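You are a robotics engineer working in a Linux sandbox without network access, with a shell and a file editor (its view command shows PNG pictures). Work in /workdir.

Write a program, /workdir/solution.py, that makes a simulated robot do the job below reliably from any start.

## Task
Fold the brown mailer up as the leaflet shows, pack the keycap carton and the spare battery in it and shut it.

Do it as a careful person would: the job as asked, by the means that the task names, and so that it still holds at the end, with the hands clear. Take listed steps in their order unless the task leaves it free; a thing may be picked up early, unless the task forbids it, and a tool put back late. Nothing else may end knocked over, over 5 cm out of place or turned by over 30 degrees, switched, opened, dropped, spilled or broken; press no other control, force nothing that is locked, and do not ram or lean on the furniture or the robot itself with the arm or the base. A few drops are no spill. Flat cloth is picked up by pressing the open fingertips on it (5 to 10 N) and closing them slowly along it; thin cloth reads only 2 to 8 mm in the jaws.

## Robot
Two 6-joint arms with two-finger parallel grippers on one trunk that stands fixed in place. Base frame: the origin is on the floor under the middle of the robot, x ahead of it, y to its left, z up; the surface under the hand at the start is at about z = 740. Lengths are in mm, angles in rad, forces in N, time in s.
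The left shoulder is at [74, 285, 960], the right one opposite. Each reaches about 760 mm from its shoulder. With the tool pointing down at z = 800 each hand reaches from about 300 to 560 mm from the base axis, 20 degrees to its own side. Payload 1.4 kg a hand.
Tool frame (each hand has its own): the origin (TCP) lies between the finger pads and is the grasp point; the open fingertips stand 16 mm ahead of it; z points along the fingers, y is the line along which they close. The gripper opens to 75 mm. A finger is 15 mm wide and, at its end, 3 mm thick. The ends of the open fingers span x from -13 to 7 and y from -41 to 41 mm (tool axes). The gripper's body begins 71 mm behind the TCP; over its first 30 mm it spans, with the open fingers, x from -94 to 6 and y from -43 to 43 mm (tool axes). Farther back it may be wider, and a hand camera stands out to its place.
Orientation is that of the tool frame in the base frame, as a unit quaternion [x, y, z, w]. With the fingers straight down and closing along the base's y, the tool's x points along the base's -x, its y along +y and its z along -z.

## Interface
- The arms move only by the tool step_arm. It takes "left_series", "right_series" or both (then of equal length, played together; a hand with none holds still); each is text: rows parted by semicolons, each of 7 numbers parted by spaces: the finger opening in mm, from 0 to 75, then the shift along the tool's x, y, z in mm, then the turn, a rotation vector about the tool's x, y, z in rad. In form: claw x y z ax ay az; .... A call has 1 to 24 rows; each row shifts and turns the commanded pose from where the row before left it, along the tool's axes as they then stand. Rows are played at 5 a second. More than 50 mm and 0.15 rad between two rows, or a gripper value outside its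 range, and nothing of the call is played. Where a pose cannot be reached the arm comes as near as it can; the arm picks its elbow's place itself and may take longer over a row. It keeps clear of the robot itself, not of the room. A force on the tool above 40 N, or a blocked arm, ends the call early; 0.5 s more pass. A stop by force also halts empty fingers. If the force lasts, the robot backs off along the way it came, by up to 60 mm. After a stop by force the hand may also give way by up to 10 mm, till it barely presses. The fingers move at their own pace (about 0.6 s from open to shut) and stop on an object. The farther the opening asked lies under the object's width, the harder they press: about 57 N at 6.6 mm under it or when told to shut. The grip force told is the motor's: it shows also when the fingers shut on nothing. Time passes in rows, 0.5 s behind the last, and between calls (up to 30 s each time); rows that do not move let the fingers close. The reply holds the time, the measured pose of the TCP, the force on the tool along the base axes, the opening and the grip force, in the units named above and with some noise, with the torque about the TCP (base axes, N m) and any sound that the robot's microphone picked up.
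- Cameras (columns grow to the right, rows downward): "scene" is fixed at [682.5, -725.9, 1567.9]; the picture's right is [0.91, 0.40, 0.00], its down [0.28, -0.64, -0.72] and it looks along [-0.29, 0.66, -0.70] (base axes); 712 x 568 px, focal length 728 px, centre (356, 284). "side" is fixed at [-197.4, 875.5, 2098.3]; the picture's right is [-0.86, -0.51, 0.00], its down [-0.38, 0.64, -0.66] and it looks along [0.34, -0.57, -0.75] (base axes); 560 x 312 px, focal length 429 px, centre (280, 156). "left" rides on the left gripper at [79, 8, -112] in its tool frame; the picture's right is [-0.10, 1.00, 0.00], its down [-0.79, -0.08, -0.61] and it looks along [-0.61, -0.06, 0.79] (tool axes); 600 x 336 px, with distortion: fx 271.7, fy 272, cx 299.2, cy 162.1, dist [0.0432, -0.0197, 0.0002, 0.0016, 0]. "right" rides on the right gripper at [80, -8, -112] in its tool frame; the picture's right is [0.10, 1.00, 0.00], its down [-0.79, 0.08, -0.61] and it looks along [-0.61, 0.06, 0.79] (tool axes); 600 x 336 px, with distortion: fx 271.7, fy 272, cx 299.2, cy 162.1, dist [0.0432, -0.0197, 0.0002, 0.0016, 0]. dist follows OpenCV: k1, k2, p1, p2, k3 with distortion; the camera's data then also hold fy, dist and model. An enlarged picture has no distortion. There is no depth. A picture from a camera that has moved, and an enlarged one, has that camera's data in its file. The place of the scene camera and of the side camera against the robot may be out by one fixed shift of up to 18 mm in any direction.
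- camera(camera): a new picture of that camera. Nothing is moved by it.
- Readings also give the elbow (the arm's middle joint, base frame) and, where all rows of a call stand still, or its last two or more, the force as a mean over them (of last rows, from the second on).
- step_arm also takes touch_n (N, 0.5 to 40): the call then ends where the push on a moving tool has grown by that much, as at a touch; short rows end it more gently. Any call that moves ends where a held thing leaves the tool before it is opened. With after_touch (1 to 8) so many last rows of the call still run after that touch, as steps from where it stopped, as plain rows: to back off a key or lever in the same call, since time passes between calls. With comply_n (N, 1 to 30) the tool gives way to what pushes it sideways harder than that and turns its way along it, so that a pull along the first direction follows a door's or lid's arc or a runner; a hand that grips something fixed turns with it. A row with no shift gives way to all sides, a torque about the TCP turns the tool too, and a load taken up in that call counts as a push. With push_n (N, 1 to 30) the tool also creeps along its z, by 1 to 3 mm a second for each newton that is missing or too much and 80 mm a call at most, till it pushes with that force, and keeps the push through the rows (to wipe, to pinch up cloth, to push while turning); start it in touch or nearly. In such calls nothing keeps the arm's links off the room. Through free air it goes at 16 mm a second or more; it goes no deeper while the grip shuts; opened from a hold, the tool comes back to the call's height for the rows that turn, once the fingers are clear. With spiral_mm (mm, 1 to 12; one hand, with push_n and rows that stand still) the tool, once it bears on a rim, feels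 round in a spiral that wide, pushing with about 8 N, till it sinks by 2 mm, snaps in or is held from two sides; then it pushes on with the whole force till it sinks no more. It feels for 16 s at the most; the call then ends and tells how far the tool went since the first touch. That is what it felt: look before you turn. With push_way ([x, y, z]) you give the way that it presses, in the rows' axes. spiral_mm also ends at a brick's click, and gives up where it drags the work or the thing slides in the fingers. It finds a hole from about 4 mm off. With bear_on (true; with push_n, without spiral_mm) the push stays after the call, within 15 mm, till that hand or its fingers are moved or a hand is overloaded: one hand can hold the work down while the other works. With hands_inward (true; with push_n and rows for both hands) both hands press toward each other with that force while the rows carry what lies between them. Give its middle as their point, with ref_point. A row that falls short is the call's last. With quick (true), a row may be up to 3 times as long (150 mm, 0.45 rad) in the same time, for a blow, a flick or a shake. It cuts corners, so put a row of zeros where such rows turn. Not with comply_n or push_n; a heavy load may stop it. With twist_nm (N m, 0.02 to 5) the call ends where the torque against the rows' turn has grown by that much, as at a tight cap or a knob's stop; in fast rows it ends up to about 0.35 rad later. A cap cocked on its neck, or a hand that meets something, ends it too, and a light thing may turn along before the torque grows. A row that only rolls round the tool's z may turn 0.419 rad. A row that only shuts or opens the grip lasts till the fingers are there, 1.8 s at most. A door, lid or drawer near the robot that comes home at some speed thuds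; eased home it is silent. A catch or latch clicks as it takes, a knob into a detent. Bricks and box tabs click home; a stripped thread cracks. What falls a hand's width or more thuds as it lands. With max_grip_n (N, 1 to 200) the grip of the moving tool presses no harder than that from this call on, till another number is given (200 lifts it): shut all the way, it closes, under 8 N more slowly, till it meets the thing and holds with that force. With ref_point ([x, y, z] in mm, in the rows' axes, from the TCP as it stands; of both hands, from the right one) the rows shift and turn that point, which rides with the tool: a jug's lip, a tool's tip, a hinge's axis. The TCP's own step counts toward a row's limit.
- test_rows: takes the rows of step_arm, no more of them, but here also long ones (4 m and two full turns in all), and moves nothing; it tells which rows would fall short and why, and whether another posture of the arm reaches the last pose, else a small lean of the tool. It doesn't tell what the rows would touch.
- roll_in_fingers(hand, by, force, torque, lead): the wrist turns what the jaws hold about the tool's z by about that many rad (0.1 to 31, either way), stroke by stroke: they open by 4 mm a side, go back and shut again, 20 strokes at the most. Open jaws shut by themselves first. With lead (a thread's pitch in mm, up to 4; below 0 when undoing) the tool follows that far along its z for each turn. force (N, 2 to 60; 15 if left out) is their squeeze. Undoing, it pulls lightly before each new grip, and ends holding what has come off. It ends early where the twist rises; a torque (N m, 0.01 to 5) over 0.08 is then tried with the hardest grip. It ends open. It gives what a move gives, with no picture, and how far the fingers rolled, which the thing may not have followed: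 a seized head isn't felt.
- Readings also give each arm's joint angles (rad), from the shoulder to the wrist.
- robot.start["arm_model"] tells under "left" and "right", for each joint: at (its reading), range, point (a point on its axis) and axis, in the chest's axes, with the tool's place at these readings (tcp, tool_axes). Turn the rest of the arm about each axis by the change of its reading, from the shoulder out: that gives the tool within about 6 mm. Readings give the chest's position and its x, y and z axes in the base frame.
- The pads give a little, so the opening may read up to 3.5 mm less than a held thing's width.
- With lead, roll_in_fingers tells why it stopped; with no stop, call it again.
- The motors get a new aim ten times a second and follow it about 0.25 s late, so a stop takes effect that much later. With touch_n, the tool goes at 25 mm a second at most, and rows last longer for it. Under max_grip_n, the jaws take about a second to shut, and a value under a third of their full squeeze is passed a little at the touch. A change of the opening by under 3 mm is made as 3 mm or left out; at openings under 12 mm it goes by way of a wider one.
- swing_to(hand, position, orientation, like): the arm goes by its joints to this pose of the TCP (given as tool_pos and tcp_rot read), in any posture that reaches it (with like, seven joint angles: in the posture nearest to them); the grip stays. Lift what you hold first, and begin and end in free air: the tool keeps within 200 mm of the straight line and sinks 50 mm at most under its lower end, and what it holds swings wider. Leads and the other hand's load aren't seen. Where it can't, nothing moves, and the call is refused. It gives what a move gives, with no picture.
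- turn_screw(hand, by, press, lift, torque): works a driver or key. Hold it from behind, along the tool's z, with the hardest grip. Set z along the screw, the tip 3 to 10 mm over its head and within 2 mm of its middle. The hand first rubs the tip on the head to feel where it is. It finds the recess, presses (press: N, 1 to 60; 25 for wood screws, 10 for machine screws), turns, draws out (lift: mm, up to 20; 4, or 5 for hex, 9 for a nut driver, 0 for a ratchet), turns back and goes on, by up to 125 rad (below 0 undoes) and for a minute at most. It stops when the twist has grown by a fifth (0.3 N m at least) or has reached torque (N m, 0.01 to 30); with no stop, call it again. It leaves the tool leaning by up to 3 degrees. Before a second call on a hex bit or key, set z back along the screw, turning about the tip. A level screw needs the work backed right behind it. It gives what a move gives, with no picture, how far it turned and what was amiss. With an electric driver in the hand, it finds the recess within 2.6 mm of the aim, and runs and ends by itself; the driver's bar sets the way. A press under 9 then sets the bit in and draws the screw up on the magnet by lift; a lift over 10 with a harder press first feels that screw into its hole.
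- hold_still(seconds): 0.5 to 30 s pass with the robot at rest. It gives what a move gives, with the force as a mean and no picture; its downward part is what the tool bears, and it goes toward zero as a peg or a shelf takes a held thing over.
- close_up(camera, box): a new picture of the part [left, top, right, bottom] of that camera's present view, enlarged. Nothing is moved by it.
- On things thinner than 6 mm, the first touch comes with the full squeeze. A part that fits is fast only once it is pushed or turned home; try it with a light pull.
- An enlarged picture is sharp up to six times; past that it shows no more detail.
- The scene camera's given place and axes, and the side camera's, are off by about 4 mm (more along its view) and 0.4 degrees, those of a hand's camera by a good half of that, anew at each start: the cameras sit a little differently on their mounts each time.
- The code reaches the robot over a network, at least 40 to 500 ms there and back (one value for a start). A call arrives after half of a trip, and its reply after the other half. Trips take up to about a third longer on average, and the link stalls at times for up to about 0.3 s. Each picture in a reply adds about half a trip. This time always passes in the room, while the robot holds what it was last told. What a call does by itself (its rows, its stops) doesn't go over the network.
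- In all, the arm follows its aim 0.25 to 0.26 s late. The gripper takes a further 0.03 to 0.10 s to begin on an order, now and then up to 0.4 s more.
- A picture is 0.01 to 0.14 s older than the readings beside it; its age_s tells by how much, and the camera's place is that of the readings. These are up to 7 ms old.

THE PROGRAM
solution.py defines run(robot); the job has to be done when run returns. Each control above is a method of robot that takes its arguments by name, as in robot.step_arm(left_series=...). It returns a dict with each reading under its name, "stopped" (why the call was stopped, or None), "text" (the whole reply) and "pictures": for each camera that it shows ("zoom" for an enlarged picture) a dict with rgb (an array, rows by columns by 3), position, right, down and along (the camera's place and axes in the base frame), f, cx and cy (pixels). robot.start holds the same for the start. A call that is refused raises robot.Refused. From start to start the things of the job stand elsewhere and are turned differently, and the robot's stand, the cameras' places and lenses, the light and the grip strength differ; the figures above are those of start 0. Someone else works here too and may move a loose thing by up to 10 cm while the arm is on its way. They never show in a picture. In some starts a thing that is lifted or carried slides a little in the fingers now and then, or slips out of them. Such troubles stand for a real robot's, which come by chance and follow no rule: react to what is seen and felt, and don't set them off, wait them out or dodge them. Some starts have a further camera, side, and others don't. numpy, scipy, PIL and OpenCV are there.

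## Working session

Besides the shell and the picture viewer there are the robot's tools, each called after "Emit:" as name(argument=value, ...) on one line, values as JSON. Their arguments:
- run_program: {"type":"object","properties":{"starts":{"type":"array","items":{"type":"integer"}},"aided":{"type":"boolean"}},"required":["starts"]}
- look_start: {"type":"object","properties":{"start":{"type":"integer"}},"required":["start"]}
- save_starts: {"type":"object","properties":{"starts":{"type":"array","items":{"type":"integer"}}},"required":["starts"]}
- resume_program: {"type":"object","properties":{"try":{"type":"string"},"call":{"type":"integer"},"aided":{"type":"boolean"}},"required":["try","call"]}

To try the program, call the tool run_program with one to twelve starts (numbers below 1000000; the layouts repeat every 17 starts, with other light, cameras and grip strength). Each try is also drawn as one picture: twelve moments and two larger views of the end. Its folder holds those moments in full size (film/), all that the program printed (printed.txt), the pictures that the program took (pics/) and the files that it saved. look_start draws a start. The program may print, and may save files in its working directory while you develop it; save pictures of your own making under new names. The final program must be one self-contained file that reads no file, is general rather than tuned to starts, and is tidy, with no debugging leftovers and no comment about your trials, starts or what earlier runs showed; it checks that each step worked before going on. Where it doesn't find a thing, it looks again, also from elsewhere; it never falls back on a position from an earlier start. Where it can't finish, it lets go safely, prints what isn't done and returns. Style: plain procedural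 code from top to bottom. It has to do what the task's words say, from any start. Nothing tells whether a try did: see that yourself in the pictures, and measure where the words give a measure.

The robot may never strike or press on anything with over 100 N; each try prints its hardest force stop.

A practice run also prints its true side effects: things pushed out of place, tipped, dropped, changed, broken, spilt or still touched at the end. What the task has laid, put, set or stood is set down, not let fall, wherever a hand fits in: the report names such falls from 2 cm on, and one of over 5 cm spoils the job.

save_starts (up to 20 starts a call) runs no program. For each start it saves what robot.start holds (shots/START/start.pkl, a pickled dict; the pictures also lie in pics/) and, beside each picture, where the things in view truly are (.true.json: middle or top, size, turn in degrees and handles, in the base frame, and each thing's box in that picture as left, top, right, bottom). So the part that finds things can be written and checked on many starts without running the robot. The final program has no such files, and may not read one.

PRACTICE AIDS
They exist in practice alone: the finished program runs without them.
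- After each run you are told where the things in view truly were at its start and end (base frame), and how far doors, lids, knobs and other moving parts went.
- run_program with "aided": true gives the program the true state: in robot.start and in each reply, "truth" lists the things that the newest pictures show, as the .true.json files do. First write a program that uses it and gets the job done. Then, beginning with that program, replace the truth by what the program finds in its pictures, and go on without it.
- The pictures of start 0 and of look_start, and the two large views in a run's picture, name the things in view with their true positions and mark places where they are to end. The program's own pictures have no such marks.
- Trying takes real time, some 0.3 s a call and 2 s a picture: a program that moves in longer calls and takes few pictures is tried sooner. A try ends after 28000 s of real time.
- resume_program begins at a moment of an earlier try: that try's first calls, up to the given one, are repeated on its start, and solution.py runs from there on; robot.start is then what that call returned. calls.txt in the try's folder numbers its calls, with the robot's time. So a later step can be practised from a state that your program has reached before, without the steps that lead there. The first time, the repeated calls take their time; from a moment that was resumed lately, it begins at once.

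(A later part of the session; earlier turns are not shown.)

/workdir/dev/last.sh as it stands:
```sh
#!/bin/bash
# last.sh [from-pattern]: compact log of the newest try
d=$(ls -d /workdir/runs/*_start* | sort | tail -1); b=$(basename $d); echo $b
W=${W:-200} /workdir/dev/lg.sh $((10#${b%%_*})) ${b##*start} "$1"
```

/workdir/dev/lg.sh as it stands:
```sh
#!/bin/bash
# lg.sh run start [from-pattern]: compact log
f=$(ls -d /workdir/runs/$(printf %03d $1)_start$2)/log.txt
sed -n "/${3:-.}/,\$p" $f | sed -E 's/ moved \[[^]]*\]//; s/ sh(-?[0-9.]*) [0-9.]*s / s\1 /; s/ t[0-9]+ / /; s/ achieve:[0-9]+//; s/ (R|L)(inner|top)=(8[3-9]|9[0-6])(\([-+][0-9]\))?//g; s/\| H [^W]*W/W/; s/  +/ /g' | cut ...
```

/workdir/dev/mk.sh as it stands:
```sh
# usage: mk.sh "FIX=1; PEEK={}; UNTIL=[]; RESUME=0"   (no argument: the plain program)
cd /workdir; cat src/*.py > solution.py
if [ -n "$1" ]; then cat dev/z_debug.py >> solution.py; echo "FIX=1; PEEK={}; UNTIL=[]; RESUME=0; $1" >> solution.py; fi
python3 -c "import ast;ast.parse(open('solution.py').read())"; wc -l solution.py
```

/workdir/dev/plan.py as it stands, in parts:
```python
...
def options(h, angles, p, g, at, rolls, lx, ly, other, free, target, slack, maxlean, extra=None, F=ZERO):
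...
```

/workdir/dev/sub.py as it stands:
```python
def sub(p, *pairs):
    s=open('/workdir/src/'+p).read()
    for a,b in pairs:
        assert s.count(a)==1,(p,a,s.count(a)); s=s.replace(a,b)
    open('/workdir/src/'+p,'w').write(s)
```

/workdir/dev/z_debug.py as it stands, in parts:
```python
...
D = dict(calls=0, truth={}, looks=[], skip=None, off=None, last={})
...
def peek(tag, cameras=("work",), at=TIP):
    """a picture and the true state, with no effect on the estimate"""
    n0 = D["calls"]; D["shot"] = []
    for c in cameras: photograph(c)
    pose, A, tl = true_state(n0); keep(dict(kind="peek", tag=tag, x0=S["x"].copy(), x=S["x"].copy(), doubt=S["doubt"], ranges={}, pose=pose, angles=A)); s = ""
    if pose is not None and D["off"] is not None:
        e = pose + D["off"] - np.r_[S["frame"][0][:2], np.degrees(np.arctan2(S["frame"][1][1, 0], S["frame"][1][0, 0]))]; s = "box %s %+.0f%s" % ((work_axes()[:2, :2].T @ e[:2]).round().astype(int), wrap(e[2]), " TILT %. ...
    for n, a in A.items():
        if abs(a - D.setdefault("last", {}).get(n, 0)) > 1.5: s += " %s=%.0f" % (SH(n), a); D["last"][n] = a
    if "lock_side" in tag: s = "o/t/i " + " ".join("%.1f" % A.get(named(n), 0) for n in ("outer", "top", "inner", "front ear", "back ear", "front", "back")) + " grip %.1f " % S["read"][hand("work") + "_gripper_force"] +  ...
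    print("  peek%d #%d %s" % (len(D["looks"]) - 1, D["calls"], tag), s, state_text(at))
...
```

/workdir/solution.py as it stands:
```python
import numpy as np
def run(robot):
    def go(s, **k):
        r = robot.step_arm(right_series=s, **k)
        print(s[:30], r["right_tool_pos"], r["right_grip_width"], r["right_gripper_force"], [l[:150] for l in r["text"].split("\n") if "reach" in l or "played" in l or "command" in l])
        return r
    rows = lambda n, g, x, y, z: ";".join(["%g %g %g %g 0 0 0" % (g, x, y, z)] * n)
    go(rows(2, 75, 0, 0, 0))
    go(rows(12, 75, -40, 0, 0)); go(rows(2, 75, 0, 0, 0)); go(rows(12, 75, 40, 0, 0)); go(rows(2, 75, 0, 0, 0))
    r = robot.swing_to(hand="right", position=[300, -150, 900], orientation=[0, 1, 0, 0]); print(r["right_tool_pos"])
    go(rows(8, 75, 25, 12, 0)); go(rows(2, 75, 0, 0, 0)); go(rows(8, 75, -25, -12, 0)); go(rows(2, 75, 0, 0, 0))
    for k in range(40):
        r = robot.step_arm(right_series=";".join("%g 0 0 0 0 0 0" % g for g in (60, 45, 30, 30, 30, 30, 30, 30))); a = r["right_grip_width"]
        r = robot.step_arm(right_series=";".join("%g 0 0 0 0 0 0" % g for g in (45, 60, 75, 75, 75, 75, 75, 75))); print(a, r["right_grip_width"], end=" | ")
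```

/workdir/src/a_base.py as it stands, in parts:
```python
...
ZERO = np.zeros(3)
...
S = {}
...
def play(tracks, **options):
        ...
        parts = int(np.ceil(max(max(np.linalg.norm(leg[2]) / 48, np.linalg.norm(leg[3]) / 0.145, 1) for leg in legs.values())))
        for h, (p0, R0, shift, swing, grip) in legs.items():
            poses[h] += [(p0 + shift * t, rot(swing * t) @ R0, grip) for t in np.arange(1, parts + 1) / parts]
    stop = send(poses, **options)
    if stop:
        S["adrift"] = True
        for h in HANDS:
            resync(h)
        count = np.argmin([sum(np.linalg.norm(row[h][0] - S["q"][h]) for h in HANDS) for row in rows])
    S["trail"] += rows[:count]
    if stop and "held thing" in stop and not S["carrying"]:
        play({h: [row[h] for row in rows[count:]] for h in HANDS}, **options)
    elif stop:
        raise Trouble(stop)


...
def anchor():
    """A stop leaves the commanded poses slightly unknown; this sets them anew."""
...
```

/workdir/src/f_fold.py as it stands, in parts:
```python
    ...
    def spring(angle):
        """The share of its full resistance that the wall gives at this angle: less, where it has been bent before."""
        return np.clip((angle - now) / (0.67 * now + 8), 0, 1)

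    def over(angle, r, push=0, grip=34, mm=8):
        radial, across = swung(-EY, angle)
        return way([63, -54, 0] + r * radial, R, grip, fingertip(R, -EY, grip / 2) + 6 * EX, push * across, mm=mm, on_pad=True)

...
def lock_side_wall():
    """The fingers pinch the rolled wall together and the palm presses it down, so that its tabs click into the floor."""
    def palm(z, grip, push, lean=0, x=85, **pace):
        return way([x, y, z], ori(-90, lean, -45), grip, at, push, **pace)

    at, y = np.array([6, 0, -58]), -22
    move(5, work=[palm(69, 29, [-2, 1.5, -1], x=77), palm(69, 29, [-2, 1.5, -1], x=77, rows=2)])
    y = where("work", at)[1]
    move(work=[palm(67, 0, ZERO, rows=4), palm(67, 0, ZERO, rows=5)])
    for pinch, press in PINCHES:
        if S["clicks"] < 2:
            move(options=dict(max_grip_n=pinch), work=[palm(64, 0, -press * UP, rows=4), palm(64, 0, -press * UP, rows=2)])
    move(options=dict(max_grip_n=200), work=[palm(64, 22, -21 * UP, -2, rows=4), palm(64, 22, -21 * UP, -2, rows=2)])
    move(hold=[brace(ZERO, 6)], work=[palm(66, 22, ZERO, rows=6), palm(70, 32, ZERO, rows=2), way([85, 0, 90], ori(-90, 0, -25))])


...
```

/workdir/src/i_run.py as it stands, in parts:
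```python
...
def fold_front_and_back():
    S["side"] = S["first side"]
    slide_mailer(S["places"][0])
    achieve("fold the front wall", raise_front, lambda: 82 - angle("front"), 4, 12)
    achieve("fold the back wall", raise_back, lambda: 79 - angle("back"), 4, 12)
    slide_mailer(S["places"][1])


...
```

Emit:
run_program(starts=[0], aided=true)

```text
start 0: the program ran to its end; ended at 224 s after 90 calls; force stops 0; side effects: none; picture: runs/116_start0/film.png
truly, at the start (base frame, mm): brown mailer middle [357.0, -96.0, 741.0], turned -88.0 degrees; keycap carton middle [335.0, -398.0, 748.0], turned -5.0 degrees; brown mailer inside top [361.0, -96.0, 743.0], turned -88.0 degrees; spare battery middle [322.0, 237.0, 749.0], turned -27.0 degrees; brown mailer left front ear middle [271.0, 10.0, 741.0], turned to -0.0 degrees (shut 90.0, open 0.0); brown mailer left outer wall middle [354.0, 23.0, 741.0], turned to -0.0 degrees (shut 90.0, open 0.0); brown mailer left wall top middle [353.0, 56.0, 741.0], turned to 0.0 degrees (shut 90.0, open 0.0); brown mailer left inner wall middle [352.0, 90.0, 741.0], turned to 0.0 degrees (shut 90.0, open 0.0); brown mailer front wall middle [273.0, -99.0, 741.0], turned to 0.0 degrees (shut 90.0, open 0.0); brown mailer left back ear middle [437.0, 15.0, 741.0], turned to 0.0 degrees (shut 90.0, open 0.0); brown mailer back wall middle [442.0, -94.0, 741.0], turned to -0.0 degrees (shut 90.0, open 0.0); brown mailer right front ear middle [277.0, -207.0, 741.0], turned to -0.0 degrees (shut 90.0, open 0.0); brown mailer left lid wing middle [522.0, 8.0, 741.0], turned to 0.0 degrees (shut 90.0, open 0.0); brown mailer right outer wall middle [360.0, -215.0, 741.0], turned to -0.0 degrees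 (shut 90.0, open 0.0); brown mailer lid middle [524.0, -92.0, 741.0], turned to -0.0 degrees (shut 90.0, open 0.0); brown mailer right back ear middle [443.0, -203.0, 741.0], turned to 0.0 degrees (shut 90.0, open 0.0)
truly, at the end (base frame, mm): brown mailer middle [357.0, -96.0, 741.0], turned -88.0 degrees; keycap carton middle [335.0, -398.0, 748.0], turned -5.0 degrees; brown mailer inside top [361.0, -96.0, 743.0], turned -88.0 degrees; spare battery middle [322.0, 237.0, 749.0], turned -27.0 degrees; brown mailer right back ear middle [443.0, -203.0, 741.0], turned to 0.0 degrees (shut 90.0, open 0.0); brown mailer right lid wing middle [527.0, -191.0, 741.0], turned to 0.0 degrees (shut 90.0, open 0.0); brown mailer right outer wall middle [360.0, -215.0, 741.0], turned to -0.0 degrees (shut 90.0, open 0.0); brown mailer right wall top middle [361.0, -249.0, 741.0], turned to 0.0 degrees (shut 90.0, open 0.0); brown mailer right inner wall middle [362.0, -282.0, 741.0], turned to 0.0 degrees (shut 90.0, open 0.0); brown mailer back wall middle [442.0, -94.0, 741.0], turned to -0.0 degrees (shut 90.0, open 0.0); brown mailer left front ear middle [271.0, 10.0, 741.0], turned to -0.0 degrees (shut 90.0, open 0.0); brown mailer lid middle [524.0, -92.0, 741.0], turned to -0.0 degrees (shut 90.0, open 0.0); brown mailer left outer wall middle [354.0, 23.0, 741.0], turned to -0.0 degrees (shut 90.0, open 0.0); brown mailer left wall top middle [353.0, 56.0, 741.0], turned to 0.0 degrees (shut 90.0, open 0.0); brown mailer left inner wall middle [352.0, 90.0, 741.0], turned to 0.0 degrees (shut 90.0, open 0.0); brown mailer right front ear middle [277.0, -207.0, 741.0], turned to -0.0 degrees (shut 90.0, open 0.0)
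truly, parts that move: brown mailer left front ear turns from 90 (shut) to 0 (open) degrees: -0 at the start, -0 to -0 on the way, -0 at the end; brown mailer left outer wall turns from 90 (shut) to 0 (open) degrees: -0 at the start, -0 to -0 on the way, -0 at the end; brown mailer left wall top turns from 90 (shut) to 0 (open) degrees: 0 at the start, 0 to 0 on the way, 0 at the end; brown mailer left inner wall turns from 90 (shut) to 0 (open) degrees: 0 at the start, 0 to 0 on the way, 0 at the end; brown mailer front wall turns from 90 (shut) to 0 (open) degrees: 0 at the start, 0 to 0 on the way, 0 at the end; brown mailer left back ear turns from 90 (shut) to 0 (open) degrees: 0 at the start, 0 to 0 on the way, 0 at the end; brown mailer back wall turns from 90 (shut) to 0 (open) degrees: -0 at the start, -0 to -0 on the way, -0 at the end; brown mailer right front ear turns from 90 (shut) to 0 (open) degrees: -0 at the start, -0 to -0 on the way, -0 at the end
75 0 0 0 0 0 0;75 0 0 0 0 0 0 [262.0, -584.4, 952.7] 75.0 0.0 []
75 -40 0 0 0 0 0;75 -40 0 0 0  [378.9, -584.8, 955.3] 75.0 0.2 ['right hand out of reach, approached as far as the arm can: row 4 (row 4: joint 4 at its end (1 is at the shoulder); short by 41.0 mm and 0.0 rad)']
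75 0 0 0 0 0 0;75 0 0 0 0 0 0 [379.0, -584.8, 955.3] 75.0 0.1 []
75 40 0 0 0 0 0;75 40 0 0 0 0  [-100.3, -580.7, 951.1] 75.0 0.0 []
75 0 0 0 0 0 0;75 0 0 0 0 0 0 [-101.1, -580.7, 951.2] 75.0 0.1 []
[301.9, -148.5, 904.2]
75 25 12 0 0 0 0;75 25 12 0 0  [258.7, -129.0, 898.6] 75.0 0.1 ['right hand out of reach, approached as far as the arm can: row 2 (row 2: the arm would meet the other arm; short by 8.0 mm and 0.0 rad)']
75 0 0 0 0 0 0;75 0 0 0 0 0 0 [258.3, -128.6, 898.6] 75.0 0.0 []
75 -25 -12 0 0 0 0;75 -25 -12  [453.3, -224.0, 901.0] 75.0 0.0 []
75 0 0 0 0 0 0;75 0 0 0 0 0 0 [454.5, -224.0, 901.5] 75.0 0.1 []
30.0 75.0 | 30.0 75.0 | 30.0 75.0 | 30.0 75.0 | 30.0 75.0 | 30.0 75.0 | 30.0 75.0 | 30.0 75.0 | 30.0 75.0 | 30.0 75.0 | 30.0 75.0 | 30.0 75.0 | 30.0 75.0 | 30.0 75.0 | 30.0 75.0 | 30.0 75.0 | 30.0 75.0 | 30.0 75.0 | 30.0 75.0 | 30.0 75.0 | 30.0 75.0 | 30.0 75.0 | 30.0 75.0 | 30.0 75.0 | 30.0 75.0 | 30.0 75.0 | 30.0 75.0 | 30.0 75.0 | 30.0 75.0 | 30.0 75.0 | 30.0 75.0 | 30.0 75.0 | 30.0 75.0 | 30.0 75.0 | 30.0 75.0 | 30.0 75.0 | 30.0 75.0 | 30.0 75.0 | 30.0 75.0 | 30.0 75.0 |
```

```bash
cd /workdir && head -10 runs/116_start0/calls.txt | tr '\n' ';'; echo; W=200 dev/lg.sh 112 117 "slide_mailer" | head -30; sed -n '/^def raise_front/,/^def lift_side_flap/p' src/f_fold.py
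```

```text
1 1.0 s step_arm;2 2.5 s step_arm;3 3.5 s step_arm;4 6.5 s step_arm;5 7.5 s step_arm;6 10.0 s swing_to;7 11.0 s step_arm;8 12.0 s step_arm;9 14.2 s step_arm;10 15.3 s step_arm;
== slide_mailer 17 #53 t78
 lag [ 2. -3. 0.] [4. 0. 3.]
 look4 #64 slide_mailer:1011 s0.61 box [288 -62 -91] err [ 0.2 -0.6 0.5] 
 look5 #74 slide_mailer:1011 s0.63 box [326 -60 -94] err [ 0.7 -0.6 0.2] 
 look6 #85 slide_mailer:1011 s0.62 box [330 -60 -94] err [ 0.3 -0.8 -0. ] 
 lag [2. 0. 1.] [ 6. -0. -0.]
 look7 #96 slide_mailer:1011 s0.63 box [333 -60 -94] err [ 1.1 -0.3 0.4] 
== achieve fold the front wall R #96 t149
 look8 #106 raise_front:1116 s0.35 box [334 -61 -93] err [-0.1 -0.6 0.7] front=50(-2) F -1 4 17 / 2 -7 -2 W 58 -92 49 (-1.9 8.1 -4.8) g62 lag 3 -3 -0
 look9 #115 s0.49 box [334 -62 -93] err [ 0.7 -1.1 -0.1] Rfe=-1 front=65 Lfe=-1 
 look10 #128 s0.52 box [334 -62 -93] err [ 0.6 -1.2 -0.1] Rfe=-1 front=66 Lfe=-1 
 look11 #141 s0.49 box [334 -62 -93] err [ 1.3 -1.3 -0. ] Rfe=-1 front=67 Lfe=-1 
 look12 #154 s0.50 box [334 -62 -93] err [ 1. -0.4 -0. ] Rfe=-1 front=68 Lfe=-1 
Stopped: could not fold the front wall. Not done: the front and back walls, the ears, the side walls, packing, shutting the lid.
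 peek13 #159 end box [ 0 -1] +0 F 2 2 1 / 0 -3 -1 W 116 -12 146 (-0.2 0.5 -1.1) g8 lag 1 4 -0
done calls 159 real 392
def raise_front(attempt):
    def spring(angle):
        """The share of its full resistance that the wall gives at this angle: less, where it has been bent before."""
        return np.clip((angle - now) / (0.67 * now + 8), 0, 1)

    def over(angle, r, push=0, grip=34, mm=8):
        radial, across = swung(-EY, angle)
        return way([63, -54, 0] + r * radial, R, grip, fingertip(R, -EY, grip / 2) + 6 * EX, push * across, mm=mm, on_pad=True)

    flap, now, R = dict(crease=np.array([55, -54, 0]), out=-EY, along=EX, reach=60), angle("front"), ori(0, 30, -5)
    leant = tilt(ori(-107), [-1, 0.3, 0], 35)
    holding = hold_down(np.array([-14, 38, 2]), leant, 50)
    suspect({"front": (0, 111), "left front ear": (-24, 6), "right front ear": (-24, 6)})
    move(hold=[way([-120, 30, 100], leant)])
    if now < 15:
        swing(work=edge_way(flap, 0, 0, 0, 0, -9, beyond=10, z=35))
        move(hold=holding)
        catch_edge(flap, 8, attempt)
        move(work=[edge_way(flap, 6, 8, 1.8, deep=5, rows=3), edge_way(flap, 16, 8, 4.4, deep=5, rows=3),
                   edge_way(flap, 30, 7, 4.6, deep=5, rows=4), edge_way(flap, 55, 4, 4.6, 26, 0, 8, rows=5)])
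        expect({"front": 50})
        glance({"front": (0, 75)})
        if angle("front") < 30:
            raise Trouble("the front wall's edge slipped off the finger")
    else:
        behind = min(now - 10, 55)
        swing(work=edge_way(flap, behind, 0, 0, 26, 0, 8, 8, z=50))
        move(hold=holding)
        move(work=[edge_way(flap, behind, 0, 0, 26, 0, 8, 8, mm=10),
                   edge_way(flap, 55, 2 * spring(55), 4.6 * spring(55), 26, 0, 14, mm=5)])
    move(hold=[brace(-3 * EY)],
         work=[edge_way(flap, 70, 1, 4.5 * spring(70), 28, 0, 14, grip=55, mm=5), over(90, 46, 5 * spring(90), 40)])
    move(work=[over(120, 50, 5 * spring(120)), over(128, 52, 6, mm=4), over(144, 52, 10, mm=1.5)])
    wait(12)
    move(hold=[brace(ZERO)], work=[over(130, 52, 2), over(100, 52), over(80, 52), over(80, 100, mm=20)])
    move(hold=let_go(), work=[way([150, -20, 120], R)])
    expect({"front": 86, "left front ear": -11, "right front ear": -11})


def lid_height():
    Q, t = panel("lid")
    return (Q @ [80, 212, 1.5] + t)[2]


def raise_back(_):
    out, along = heading(70.4), heading(-19.6)
    point, leant, upright = np.array([-8, -16, 2]), ori(180, -20, -26), ori(180, -20, -5)
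    holding = [way(point + [0, 3, 10], upright), way(point + [0, 0, 8], leant)] + hold_down(point, leant)[2:]
    R = tilt(tilt(frame(-UP, along), along, 10), out, 5)
    pad = fingertip(R, out, 31) + 6 * EX

    def edge(off, z, press=0, down=0, **pace):
        return way([96, 207, z] + out * off, R, 62, pad, -out * press - UP * down, **pace)

    def lift(angle, x, r, press=0, push=0, z=0, mm=8):
        radial, across = swung(EY, angle)
        return way([x, 54, z] + r * radial, R, 62, pad, push * across - press * (radial + 0.35 * EX), mm=mm)

    def under(angle, x, r, press=0, push=0, z=0, R=ori(0, 35, 22), mm=12):
        radial, across = swung(EY, angle)
        return way([x, 54, z] + r * radial, R, 0, fingertip(R, -EY, 2.5), push * across - press * radial, mm=mm)

    suspect({"front": (54, 99), "back": (0, 111), "lid": LID_BACK, "left back ear": (-24, 6), "right back ear": (-24, 6)})
    swing(hold=way(point + [-25, 5, 80], upright, 0), work=way([170, 120, 110], R, 0))
    move(hold=holding)
    if lid_height() < 12:
        move(work=[edge(8, 35), edge(8, 6), edge(8, -1, mm=4), edge(-1, -1, mm=4)])
        move(hold=[brace(2 * out)], work=[edge(-2, -1, 3, 7, rows=4), edge(-2, -1, 5, 2, rows=3), edge(-2, -1, 5, rows=2)])
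        move(work=[lift(angle, 95, 150, 4.8, 1.7, -1, 4) for angle in (10, 25, 40)])
        move(hold=[brace(ZERO)], work=[lift(22, 95, 153, 1, 0.5, -2), lift(15, 98, 160), lift(15, 108, 165)])
        expect({"back": 8})
        glance({"back": (0, 24)})
        if lid_height() < 8:
            raise Trouble("the lid's edge slipped off the finger")
    low, start = tilt(frame(-UP, along), along, 35), np.clip(angle("back") - 12, 8, 55)
    stages = [(25, 83, 156, 4, 1.5, -16, low, 6), (45, 83, 154, 3, 1.5, -16, low, 8), (60, 83, 152, 2, 1.5, -16, low),
              (75, 83, 135, 1, 1.5, 0, ori(0, 35, 0)), (90, 83, 130, 1, 1.5), (105, 80, 115, 1, 1.7), (115, 70, 85, 1, 2.3),
              (122, 62, 55, 1, 3.5), (142, 62, 55, 0, 10, 0, ori(0, 35, 22), 2.5)]
    move(work=[under(start + 12, 110 + 1.4 * (start - 8), 180, R=low, mm=20), under(start, 105, 170, z=-16, R=low, mm=15),
               under(start, 85, 160, z=-16, R=low, mm=8), under(start, 83, 158, 4, z=-16, R=low, mm=8)])
    move(work=[under(*stage) for stage in stages if stage[0] > start])
    wait(12)
    move(work=[under(125, 62, 55, 0, 2, mm=8), under(95, 62, 55, mm=8), under(60, 62, 55, mm=15), under(60, 170, 60, mm=40),
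               way([190, 50, 70], ori(0, 35, 0)), way([180, -10, 110], ori(0, 25, -8))])
    move(hold=[S["hold"], way(point + [0, 3, 8], leant),
               way([-30, -5, 10], ori(180, -25, -10)), way([-60, -5, 90], ori(180, -25, -10))])
    expect({"front": angle("front") - 10, "back": 82, "lid": -20, "left back ear": -11, "right back ear": -11})


# For each ear: its angle, how far out and up it is pushed, the hand's lean toward X and Y, and the push.
EAR_STROKES = {
    "back": [(-14, 95, 22, 28, 18), (-38, 46, 18, 28, 22), (-10, 38, 18, 28, 25, 1), (35, 37, 18, 34, 10, 2),
             (80, 37, 18, 35, -10, 2.3), (120, 37, 18, 30, -20, 2.3), (150, 37, 18, 30, -28, 2.3)],
    "front": [(-22, 95, 30, 30, -5), (-42, 48, 20, 30, -10), (-10, 38, 18, 30, -18, 1), (35, 37, 18, 34, -12, 2),
              (80, 37, 18, 35, 0, 2.3), (120, 37, 18, 35, 10, 2.3), (145, 37, 18, 35, 14, 2.3)]}
EAR_FOLDED = 80


def fold_ears(attempt):
    def behind(wall, angle, r, up, lean_x, lean_y, push=0):
        (Q, t), (radial, across) = panel(wall), swung(EX, angle)
        point = [85, (54 + up) * (1 if wall == "back" else -1), 1.5] + r * radial
        return way(np.maximum(Q @ point + t, [-np.inf, -np.inf, 12]), ori(-160, lean_x, lean_y), 0, push=push * Q @ across)

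    suspect({"front": (48, 99), "back": (48, 99), "lid": LID_BACK, "front ear": (-15, 120), "back ear": (-15, 120)})
    move(hold=hold_down(np.array([-46, -3, 2]), ori(180, -20, -8)),
         work=[way([180, -10, 110], ori(-30, 25, -8)), way([200, 0, 70], ori(-100, 25, 0)), way([190, 30, 45], ori(-160, 28, 10))])
    for wall, strokes in EAR_STROKES.items():
        if angle(wall + " ear") < EAR_FOLDED:
            move(work=[behind(wall, *stroke) for stroke in strokes[:2]])
            move(10, work=[behind(wall, *stroke) for stroke in strokes[2:]])
            wait(4 + 6 * attempt)
            move(14, work=[behind(wall, *stroke[:5]) for stroke in strokes[5:3:-1]]
                 + [behind(wall, 60, 60, 25, *strokes[4][3:5]), behind(wall, 35, 100, 40, *strokes[4][3:5])])
            expect({wall + " ear": 86})
    move(hold=let_go(), work=[way([190, -30, 100], ori(-90, 25, 0)), way([170, -10, 110], ori(0, 25, -8))])


def straighten_walls():
    """Folding the ears has bent both walls outward; this pushes them upright again."""
    def wing(back, x=100, off=5, push=0):
        Q, t = panel("lid", back=back)
        return way(Q @ [x, 205, 1.5] + t + [0, off, -18], ori(0, 35, -8), 0, push=-push * EY)

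    def front(angle, r, off, push=0, x=60):
        radial, across = swung(-EY, angle)
        return way([x, -54, 1.5] + r * radial + off * across, ori(0, 35, -8), 0, push=push * across)

    if angle("back") < 82:
        now = angle("back")
        move(work=[way([200, 40, 110], ori(0, 35, -8)), wing(now, 150, 20), wing(now, 100, 20)])
        move(12, work=[wing(now), wing(max(now, 78), push=0.5), wing(92, push=1.5), wing(75), wing(75, 165)])
        expect({"back": 83})
    if angle("front") < 82:
        move(work=[way([190, -20, 90], ori(0, 35, -8)), front(55, 55, -8, x=140), front(55, 50, -8)])
        move(12, work=[front(75, 48, -6, 1), front(90, 48, -6, 3), front(60, 50, -8), front(55, 55, -8, x=140)])
        expect({"front": 85})
    move(work=[way([200, -30, 100], ori(0, 35, -8))])


def lift_side_flap(attempt):
```

```bash
cd /workdir && python3 - <<'EOF'
exec(open('dev/sub.py').read())
sub('f_fold.py',
('''    move(work=[palm(67, 0, ZERO, rows=4), palm(67, 0, ZERO, rows=5)])
''','''    move(work=[palm(67, 15, ZERO, x=82, rows=2), palm(67, 15, ZERO, x=82, rows=2)])
    move(work=[palm(67, 0, ZERO, x=84, rows=1), palm(67, 0, ZERO, rows=4)])
'''),
('''    for pinch, press in PINCHES:
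        if S["clicks"] < 2:
            move(options=dict(max_grip_n=pinch), work=''','''    for press in PRESSES:
        if S["clicks"] < 2:
            move(options=dict(max_grip_n=3), work='''))
sub('a_base.py',
('''        count = np.argmin(''','''        if stop == "out of reach":
            anchor()
        count = np.argmin('''))
EOF
bash dev/mk.sh 'FIX=0; PEEK=dict(lock_side_wall=("work",),back_out=("work",)); UNTIL=["side wall L"]; RESUME=112; PRESSES=(6,15,19,22)' && cat >> solution.py <<'EOF'
_lock = lock_side_wall
def lock_side_wall():
    global move
    m = move
    def mv(mm=30, options={}, **ways):
        if options.get("max_grip_n") == 200 and "work" in ways and ways["work"][0]["grip"] == 22 and not D.get("forced"):
            D["forced"] = 1; w = ways["work"][0]; m(work=[dict(w, grip=0, push=w["push"] * 1.6, rows=6)])
        m(mm, options, **ways)
    move = mv
    try: _lock()
    finally: move = m
PEEK["mv"] = ("work",)
EOF
sed -i 's/if "lock_side" in tag:/if "lock_side" in tag or "mv" in tag:/' solution.py
```

```text
1957 solution.py
```

Emit:
resume_program(try="112_start119", call=149, aided=true)

```text
start 119: the program ran to its end; ended at 480 s after 51 calls; force stops 0; side effects: none; picture: runs/117_start119/film.png
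truly, at the start (base frame, mm): brown mailer middle [357.0, -96.0, 741.0], turned -88.0 degrees; keycap carton middle [335.0, -398.0, 748.0], turned -5.0 degrees; brown mailer inside top [361.0, -96.0, 743.0], turned -88.0 degrees; spare battery middle [322.0, 237.0, 749.0], turned -27.0 degrees; brown mailer right wall top middle [361.0, -249.0, 741.0], turned to 0.0 degrees (shut 90.0, open 0.0); brown mailer left front ear middle [271.0, 10.0, 741.0], turned to -0.0 degrees (shut 90.0, open 0.0); brown mailer right inner wall middle [362.0, -282.0, 741.0], turned to 0.0 degrees (shut 90.0, open 0.0); brown mailer right outer wall middle [360.0, -215.0, 741.0], turned to -0.0 degrees (shut 90.0, open 0.0); brown mailer left wall top middle [353.0, 56.0, 741.0], turned to 0.0 degrees (shut 90.0, open 0.0); brown mailer left outer wall middle [354.0, 23.0, 741.0], turned to -0.0 degrees (shut 90.0, open 0.0); brown mailer right back ear middle [443.0, -203.0, 741.0], turned to 0.0 degrees (shut 90.0, open 0.0); brown mailer left inner wall middle [352.0, 90.0, 741.0], turned to 0.0 degrees (shut 90.0, open 0.0); brown mailer right front ear middle [277.0, -207.0, 741.0], turned to -0.0 degrees (shut 90.0, open 0.0); brown mailer front wall middle [273.0, -99.0, 741.0], turned to 0.0 degrees (shut 90.0, open 0.0); brown mailer right lid wing middle [527.0, -191.0, 741.0], turned to 0.0 degrees (shut 90.0, open 0.0); brown mailer left back ear middle [437.0, 15.0, 741.0], turned to 0.0 degrees (shut 90.0, open 0.0)
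truly, at the end (base frame, mm): brown mailer middle [374.0, -3.0, 741.0], turned -90.0 degrees; keycap carton middle [335.0, -398.0, 748.0], turned -5.0 degrees; brown mailer inside top [378.0, -3.0, 743.0], turned -90.0 degrees; spare battery middle [366.0, 332.0, 749.0], turned 1.0 degrees; brown mailer right wall top middle [374.0, -88.0, 803.0], turned to 89.1 degrees (shut 90.0, open 0.0); brown mailer right lid wing middle [447.0, -102.0, 852.0], turned to 0.9 degrees (shut 90.0, open 0.0); brown mailer left lid wing middle [447.0, 96.0, 852.0], turned to 0.0 degrees (shut 90.0, open 0.0); brown mailer right front ear middle [343.0, -88.0, 771.0], turned to 89.5 degrees (shut 90.0, open 0.0); brown mailer right outer wall middle [374.0, -92.0, 772.0], turned to 89.5 degrees (shut 90.0, open 0.0); brown mailer right inner wall middle [374.0, -85.0, 773.0], turned to 90.3 degrees (shut 90.0, open 0.0); brown mailer left front ear middle [342.0, 80.0, 771.0], turned to 94.6 degrees (shut 90.0, open 0.0); brown mailer right back ear middle [404.0, -88.0, 771.0], turned to 89.5 degrees (shut 90.0, open 0.0); brown mailer left back ear middle [404.0, 80.0, 771.0], turned to 94.5 degrees (shut 90.0, open 0.0); brown mailer lid middle [447.0, -3.0, 852.0], turned to -19.8 degrees (shut 90.0, open 0.0); brown mailer left outer wall middle [373.0, 116.0, 742.0], turned to 0.0 degrees (shut 90.0, open 0.0); brown mailer left wall top middle [373.0, 150.0, 742.0], turned to -0.2 degrees (shut 90.0, open 0.0)
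truly, parts that move: brown mailer right wall top turns from 90 (shut) to 0 (open) degrees: 0 at the start, -0.2 to 93.7 on the way, 89.1 at the end; brown mailer left front ear turns from 90 (shut) to 0 (open) degrees: -0 at the start, -0 to 94.8 on the way, 94.6 at the end; brown mailer right inner wall turns from 90 (shut) to 0 (open) degrees: 0 at the start, 0 to 111.1 on the way, 90.3 at the end; brown mailer right outer wall turns from 90 (shut) to 0 (open) degrees: -0 at the start, -0 to 90.5 on the way, 89.5 at the end; brown mailer left wall top turns from 90 (shut) to 0 (open) degrees: 0 at the start, -0.2 to 0 on the way, -0.2 at the end; brown mailer left outer wall turns from 90 (shut) to 0 (open) degrees: -0 at the start, -0 to 0.1 on the way, 0 at the end; brown mailer right back ear turns from 90 (shut) to 0 (open) degrees: 0 at the start, 0 to 93.4 on the way, 89.5 at the end; brown mailer left inner wall turns from 90 (shut) to 0 (open) degrees: 0 at the start, 0 to 0.2 on the way, 0.2 at the end
```

```bash
cd /workdir && dev/last.sh peek1; tail -30 runs/117_start119/calls.txt | tr '\n' ';'
```

```text
117_start119
 peek1 #171 mv:1965 o/t/i 89.6 93.7 67.0 91.3 89.7 88.0 84.8 grip 2.1 box [ 0 -1] -0 Rinne F -0 -0 19 / 1 -2 3 W 76 -28 63 (-1.0 2.5 1.4) g29 lag -1 -6 -6
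 #172 stopped in row 4 (right hand): the held thing left the tool; the commanded pose is now the measured one
 peek2 #174 mv:1965 o/t/i 89.4 71.5 102.3 89.4 89.5 87.8 83.8 grip 1.7 box [1 0] -0 Rinner F -1 1 24 / -4 3 -3 W 82 -25 66 (0.3 -2.3 1.9) g15 lag -1 3 -1
 peek3 #176 mv:1965 o/t/i 90.0 68.9 111.1 89.5 89.5 86.0 83.8 grip 56.8 box [1 0] -0 Rinner F -2 0 22 / -4 2 -0 W 84 -26 66 (0.2 -1.7 1.3) g8 lag -1 3 -1
 peek4 #178 mv:1965 o/t/i 89.9 71.6 108.5 89.5 89.5 86.0 83.8 grip 5.9 box [ 1 -1] -0 Rinne F -2 1 23 / -1 -1 7 W 84 -25 66 (0.3 -0.4 -4.3) g9 lag -1 4 2
 #179 heard: click, click
 peek5 #180 mv:1965 o/t/i 89.7 80.8 99.6 89.5 89.5 87.5 87.4 grip 6.4 box [ 1 -1] -0 Rinne F -1 2 22 / -2 1 14 W 81 -22 65 (1.7 -2.4 -8.4) g9 lag -4 6 1
 #181 right hand out of reach, approached as far as the arm can: row 5 (row 5: the arm would meet the robot's body; short by 13.0 mm and 0.052 rad)
 anchored [0. 0. 0.] [0. 0. 0.] -> [ 5. -5. 5.] [9. 4. 9.]
lock the side wall: out of reach
 look6 #195 s0.66 box [376 -3 -90] err [0.2 0.3 0.4] Router=90 lid=-20 
Stopped: stopping before achieve lock the side wall L. Not done: the side walls, packing, shutting the lid.
 peek7 #200 end box [-1 0] -0 F 0 1 0 / -1 3 0 W 115 -24 143 (0.1 -0.3 0.9) g8 lag 1 -2 -1
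done calls 200 real 182
171 412.5 s camera;172 414.6 s step_arm;173 416.7 s step_arm;174 417.1 s camera;175 419.3 s step_arm;176 419.7 s camera;177 422.0 s step_arm;178 422.4 s camera;179 424.6 s step_arm;180 425.0 s camera;181 427.1 s step_arm;182 428.3 s swing_to;183 429.6 s swing_to;184 435.5 s step_arm;185 441.3 s step_arm;186 447.0 s step_arm;187 452.8 s step_arm;188 458.5 s step_arm;189 464.2 s step_arm;190 470.0 s step_arm;191 471.1 s step_arm;192 472.2 s step_arm;193 472.7 s camera;194 473.3 s camera;195 473.9 s close_up;196 476.6 s step_arm;197 478.3 s step_arm;198 478.7 s camera;199 479.3 s camera;200 479.8 s close_up;
```

```bash
cd /workdir && sed -i 's/for press in PRESSES:/for press in (6, 15, 19, 22):/' src/f_fold.py && bash dev/mk.sh 'FIX=0; PEEK=dict(raise_front=("work","scene")); UNTIL=["back wall"]; RESUME=112' && sed -i 's/lambda: 82 - angle("front"), 4, 12)/lambda: 82 - angle("front"), 1, 12)/' solution.py; grep -A3 "== survey" runs/112_start117/log.txt | cut -c1-250
```

```text
1957 solution.py
== survey #0 t0
 box [ 263.6 -118.7  -57.8] off [-6.4 -1.7 -0.8] joints [ 0.7 -0.2 -0.1 -1.1  0.1 -1.5] [ 0.  -0.3 -0.2  1.1  1.  -0.4] items [421.3 200.  160. ] [ 321.3 -412.    10. ]
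== handle battery put_aside #27 t42
  item0 #30 locate:1409 battery [422. 198. 160.] clar 0.76 err [ 4.4 -3.3  0.8] z 9 tilt 0 
```

Emit:
resume_program(try="112_start117", call=96, aided=true)

```text
start 117: the program ran to its end; ended at 214 s after 38 calls; force stops 0; side effects: none; picture: runs/118_start117/film.png
truly, at the start (base frame, mm): brown mailer middle [270.0, -117.0, 741.0], turned -57.0 degrees; keycap carton middle [330.0, -410.0, 748.0], turned 11.0 degrees; brown mailer inside top [273.0, -115.0, 743.0], turned -57.0 degrees; spare battery middle [424.0, 203.0, 749.0], turned -20.0 degrees; brown mailer left back ear middle [281.0, 19.0, 741.0], turned to 0.0 degrees (shut 90.0, open 0.0); brown mailer left outer wall middle [206.0, -17.0, 741.0], turned to -0.0 degrees (shut 90.0, open 0.0); brown mailer left wall top middle [188.0, 12.0, 741.0], turned to 0.0 degrees (shut 90.0, open 0.0); brown mailer left lid wing middle [358.0, 57.0, 741.0], turned to 0.0 degrees (shut 90.0, open 0.0); brown mailer left inner wall middle [170.0, 40.0, 741.0], turned to 0.0 degrees (shut 90.0, open 0.0); brown mailer back wall middle [341.0, -71.0, 741.0], turned to -0.0 degrees (shut 90.0, open 0.0); brown mailer right front ear middle [259.0, -253.0, 741.0], turned to -0.0 degrees (shut 90.0, open 0.0); brown mailer lid middle [411.0, -27.0, 741.0], turned to -0.0 degrees (shut 90.0, open 0.0); brown mailer right wall top middle [352.0, -246.0, 741.0], turned to 0.0 degrees (shut 90.0, open 0.0); brown mailer right outer wall middle [334.0, -217.0, 741.0], turned to -0.0 degrees (shut 90.0, open 0.0); brown mailer right inner wall middle [370.0, -274.0, 741.0], turned to 0.0 degrees (shut 90.0, open 0.0); brown mailer left front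 ear middle [141.0, -70.0, 741.0], turned to -0.0 degrees (shut 90.0, open 0.0)
truly, at the end (base frame, mm): brown mailer middle [339.0, -59.0, 742.0], turned -93.0 degrees; keycap carton middle [330.0, -410.0, 748.0], turned 11.0 degrees; brown mailer inside top [343.0, -59.0, 743.0], turned -93.0 degrees; spare battery middle [371.0, 333.0, 749.0], turned 0.0 degrees; brown mailer right front ear middle [266.0, -164.0, 768.0], turned to -1.4 degrees (shut 90.0, open 0.0); brown mailer left front ear middle [278.0, 54.0, 768.0], turned to -1.4 degrees (shut 90.0, open 0.0); brown mailer right outer wall middle [333.0, -177.0, 742.0], turned to 0.0 degrees (shut 90.0, open 0.0); brown mailer left outer wall middle [345.0, 60.0, 742.0], turned to 0.0 degrees (shut 90.0, open 0.0); brown mailer right wall top middle [331.0, -211.0, 742.0], turned to -0.0 degrees (shut 90.0, open 0.0); brown mailer left wall top middle [347.0, 94.0, 742.0], turned to -0.1 degrees (shut 90.0, open 0.0); brown mailer right inner wall middle [329.0, -244.0, 742.0], turned to 0.1 degrees (shut 90.0, open 0.0); brown mailer left inner wall middle [349.0, 127.0, 742.0], turned to 0.1 degrees (shut 90.0, open 0.0); brown mailer front wall middle [272.0, -55.0, 769.0], turned to 65.1 degrees (shut 90.0, open 0.0); brown mailer right back ear middle [416.0, -172.0, 742.0], turned to 0.0 degrees (shut 90.0, open 0.0); brown mailer left back ear middle [428.0, 45.0, 742.0], turned to 0.1 degrees (shut 90.0, open 0.0); brown mailer back wall middle [424.0, -63.0, 742.0], turned to 0.0 degrees (shut 90.0, open 0.0)
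truly, parts that move: brown mailer left back ear turns from 90 (shut) to 0 (open) degrees: 0 at the start, 0 to 0.1 on the way, 0.1 at the end; brown mailer left outer wall turns from 90 (shut) to 0 (open) degrees: -0 at the start, -0.1 to 0.2 on the way, 0 at the end; brown mailer left wall top turns from 90 (shut) to 0 (open) degrees: 0 at the start, -0.2 to 0 on the way, -0.1 at the end; brown mailer left lid wing turns from 90 (shut) to 0 (open) degrees: 0 at the start, 0 to 0.1 on the way, 0.1 at the end; brown mailer left inner wall turns from 90 (shut) to 0 (open) degrees: 0 at the start, 0 to 0.2 on the way, 0.1 at the end; brown mailer back wall turns from 90 (shut) to 0 (open) degrees: -0 at the start, -0 to 0.3 on the way, 0 at the end; brown mailer right front ear turns from 90 (shut) to 0 (open) degrees: -0 at the start, -1.4 to -0 on the way, -1.4 at the end; brown mailer lid turns from 90 (shut) to 0 (open) degrees: -0 at the start, -0 to 0.1 on the way, -0 at the end
```

```bash
cd /workdir && dev/last.sh
```

```text
118_start117
resumed achieve fold the front wall R 96 miss 2.3
== achieve fold the front wall R #96 t150
 peek0 #99 raise_front:1110 box [ 0 -1] -0 F -0 -6 0 / 1 -0 -1 W 113 -10 146 (-0.1 0.5 -1.8) g0 lag -2 6 1
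 peek1 #103 raise_front:1113 box [ 0 -1] -0 F -0 1 18 / -1 0 1 W 51 -90 41 (-0.1 0.9 -1.3) g62 lag -2 2 2
 peek2 #111 raise_front:1115 box [1 0] +1 front=50 F -0 5 16 / 2 -9 0 W 58 -93 49 (-2.2 8.5 -5.4) g63 lag 3 -5 0
 look3 #112 raise_front:1118 s0.37 box [333 -61 -94] err [ 0.4 -0.3 0.2] front=50(-2) F -0 5 16 / 2 -9 0 W 58 -93 49 (-2.2 8.5 -5.4) g63 lag 3 -5 0
 peek4 #115 raise_front:1127 box [1 0] +1 front=102 F 1 1 13 / -1 -7 1 W 53 -45 51 (0.2 5.4 -2.4) g40 lag -10 9 5
 peek5 #118 raise_front:1129 box [1 0] +1 front=65 F -1 2 14 / 0 -3 2 W 70 25 30 (-1.1 1.8 -3.3) g34 lag 7 37 -0
 peek6 #122 raise_front:1131 box [1 0] +1 F -1 -3 14 / 1 1 -2 W 61 -68 103 (-2.6 1.8 -6.5) g34 lag -2 3 4
 peek7 #125 raise_front:1132 box [1 0] +1 F -1 -1 -2 / -0 -3 -0 W 149 -17 122 (-1.3 1.4 -4.5) g34 lag -1 3 2
 look8 #129 s0.52 box [333 -61 -94] err [ 0.8 -0.5 0.2] Rfe=-1 front=65 Lfe=-1 
Stopped: could not fold the front wall. Not done: the front and back walls, the ears, the side walls, packing, shutting the lid.
 peek9 #134 end box [1 0] +1 F 2 3 -1 / 1 -3 -1 W 115 -14 145 (-0.2 0.7 -1.2) g8 lag 1 3 -0
done calls 134 real 73
```

```bash
cd /workdir && python3 - <<'EOF'
exec(open('dev/sub.py').read())
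sub('f_fold.py',
('''        return way([63, -54, 0] + r * radial, R,''','''        return way([63, -54, 0] + (r - 3 * attempt) * radial, R,'''),
('''over(90, 46, 5 * spring(90), 40)])''','''over(90, 43, 5 * spring(90), 40)])'''),
('''[over(120, 50, 5 * spring(120)), over(128, 52, 6, mm=4), over(144, 52, 10, mm=1.5)]''','''[over(120, 44, 5.3 * spring(120)), over(128, 46, 6.5, mm=4), over(144, 48, 10.5, mm=1.5)]'''),
('''[over(130, 52, 2), over(100, 52), over(80, 52), over(80, 100, mm=20)]''','''[over(130, 48, 2), over(100, 50), over(80, 52), over(80, 105, mm=20)]'''))
EOF
bash dev/mk.sh 'FIX=0; PEEK=dict(raise_front=("work","scene")); UNTIL=["back wall"]; RESUME=112' && sed -i 's/lambda: 82 - angle("front"), 4, 12)/lambda: 82 - angle("front"), 1, 12)/' solution.py
```

```text
1957 solution.py
```

Emit:
resume_program(try="112_start117", call=96, aided=true)

```text
start 117: the program ran to its end; ended at 213 s after 38 calls; force stops 0; side effects: none; picture: runs/119_start117/film.png
truly, at the start (base frame, mm): brown mailer middle [270.0, -117.0, 741.0], turned -57.0 degrees; keycap carton middle [330.0, -410.0, 748.0], turned 11.0 degrees; brown mailer inside top [273.0, -115.0, 743.0], turned -57.0 degrees; spare battery middle [424.0, 203.0, 749.0], turned -20.0 degrees; brown mailer left back ear middle [281.0, 19.0, 741.0], turned to 0.0 degrees (shut 90.0, open 0.0); brown mailer left outer wall middle [206.0, -17.0, 741.0], turned to -0.0 degrees (shut 90.0, open 0.0); brown mailer left wall top middle [188.0, 12.0, 741.0], turned to 0.0 degrees (shut 90.0, open 0.0); brown mailer left lid wing middle [358.0, 57.0, 741.0], turned to 0.0 degrees (shut 90.0, open 0.0); brown mailer left inner wall middle [170.0, 40.0, 741.0], turned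 to 0.0 degrees (shut 90.0, open 0.0); brown mailer back wall middle [341.0, -71.0, 741.0], turned to -0.0 degrees (shut 90.0, open 0.0); brown mailer right front ear middle [259.0, -253.0, 741.0], turned to -0.0 degrees (shut 90.0, open 0.0); brown mailer lid middle [411.0, -27.0, 741.0], turned to -0.0 degrees (shut 90.0, open 0.0); brown mailer right wall top middle [352.0, -246.0, 741.0], turned to 0.0 degrees (shut 90.0, open 0.0); brown mailer right outer wall middle [334.0, -217.0, 741.0], turned to -0.0 degrees (shut 90.0, open 0.0); brown mailer right inner wall middle [370.0, -274.0, 741.0], turned to 0.0 degrees (shut 90.0, open 0.0); brown mailer left front ear middle [141.0, -70.0, 741.0], turned to -0.0 degrees (shut 90.0, open 0.0)
truly, at the end (base frame, mm): brown mailer middle [340.0, -60.0, 742.0], turned -92.0 degrees; keycap carton middle [330.0, -410.0, 748.0], turned 11.0 degrees; brown mailer inside top [344.0, -60.0, 743.0], turned -92.0 degrees; spare battery middle [371.0, 333.0, 749.0], turned 0.0 degrees; brown mailer right front ear middle [275.0, -165.0, 770.0], turned to -13.4 degrees (shut 90.0, open 0.0); brown mailer left front ear middle [284.0, 51.0, 770.0], turned to -13.4 degrees (shut 90.0, open 0.0); brown mailer right outer wall middle [336.0, -178.0, 742.0], turned to 0.1 degrees (shut 90.0, open 0.0); brown mailer right wall top middle [334.0, -212.0, 742.0], turned to -0.0 degrees (shut 90.0, open 0.0); brown mailer left outer wall middle [345.0, 59.0, 742.0], turned to 0.0 degrees (shut 90.0, open 0.0); brown mailer left wall top middle [346.0, 93.0, 742.0], turned to -0.1 degrees (shut 90.0, open 0.0); brown mailer right inner wall middle [333.0, -246.0, 742.0], turned to 0.1 degrees (shut 90.0, open 0.0); brown mailer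 left inner wall middle [348.0, 126.0, 742.0], turned to 0.1 degrees (shut 90.0, open 0.0); brown mailer front wall middle [285.0, -57.0, 772.0], turned to 87.5 degrees (shut 90.0, open 0.0); brown mailer right back ear middle [419.0, -171.0, 742.0], turned to 0.0 degrees (shut 90.0, open 0.0); brown mailer left back ear middle [428.0, 46.0, 742.0], turned to 0.1 degrees (shut 90.0, open 0.0); brown mailer back wall middle [425.0, -63.0, 742.0], turned to 0.0 degrees (shut 90.0, open 0.0)
truly, parts that move: brown mailer left back ear turns from 90 (shut) to 0 (open) degrees: 0 at the start, 0 to 0.1 on the way, 0.1 at the end; brown mailer left outer wall turns from 90 (shut) to 0 (open) degrees: -0 at the start, -0 to 0.3 on the way, 0 at the end; brown mailer left wall top turns from 90 (shut) to 0 (open) degrees: 0 at the start, -0.1 to 0 on the way, -0.1 at the end; brown mailer left lid wing turns from 90 (shut) to 0 (open) degrees: 0 at the start, 0 to 0.1 on the way, 0.1 at the end; brown mailer left inner wall turns from 90 (shut) to 0 (open) degrees: 0 at the start, 0 to 0.1 on the way, 0.1 at the end; brown mailer back wall turns from 90 (shut) to 0 (open) degrees: -0 at the start, -0 to 0.1 on the way, 0 at the end; brown mailer right front ear turns from 90 (shut) to 0 (open) degrees: -0 at the start, -27.9 to -0 on the way, -13.4 at the end; brown mailer lid turns from 90 (shut) to 0 (open) degrees: -0 at the start, -0 to -0 on the way, -0 at the end
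```

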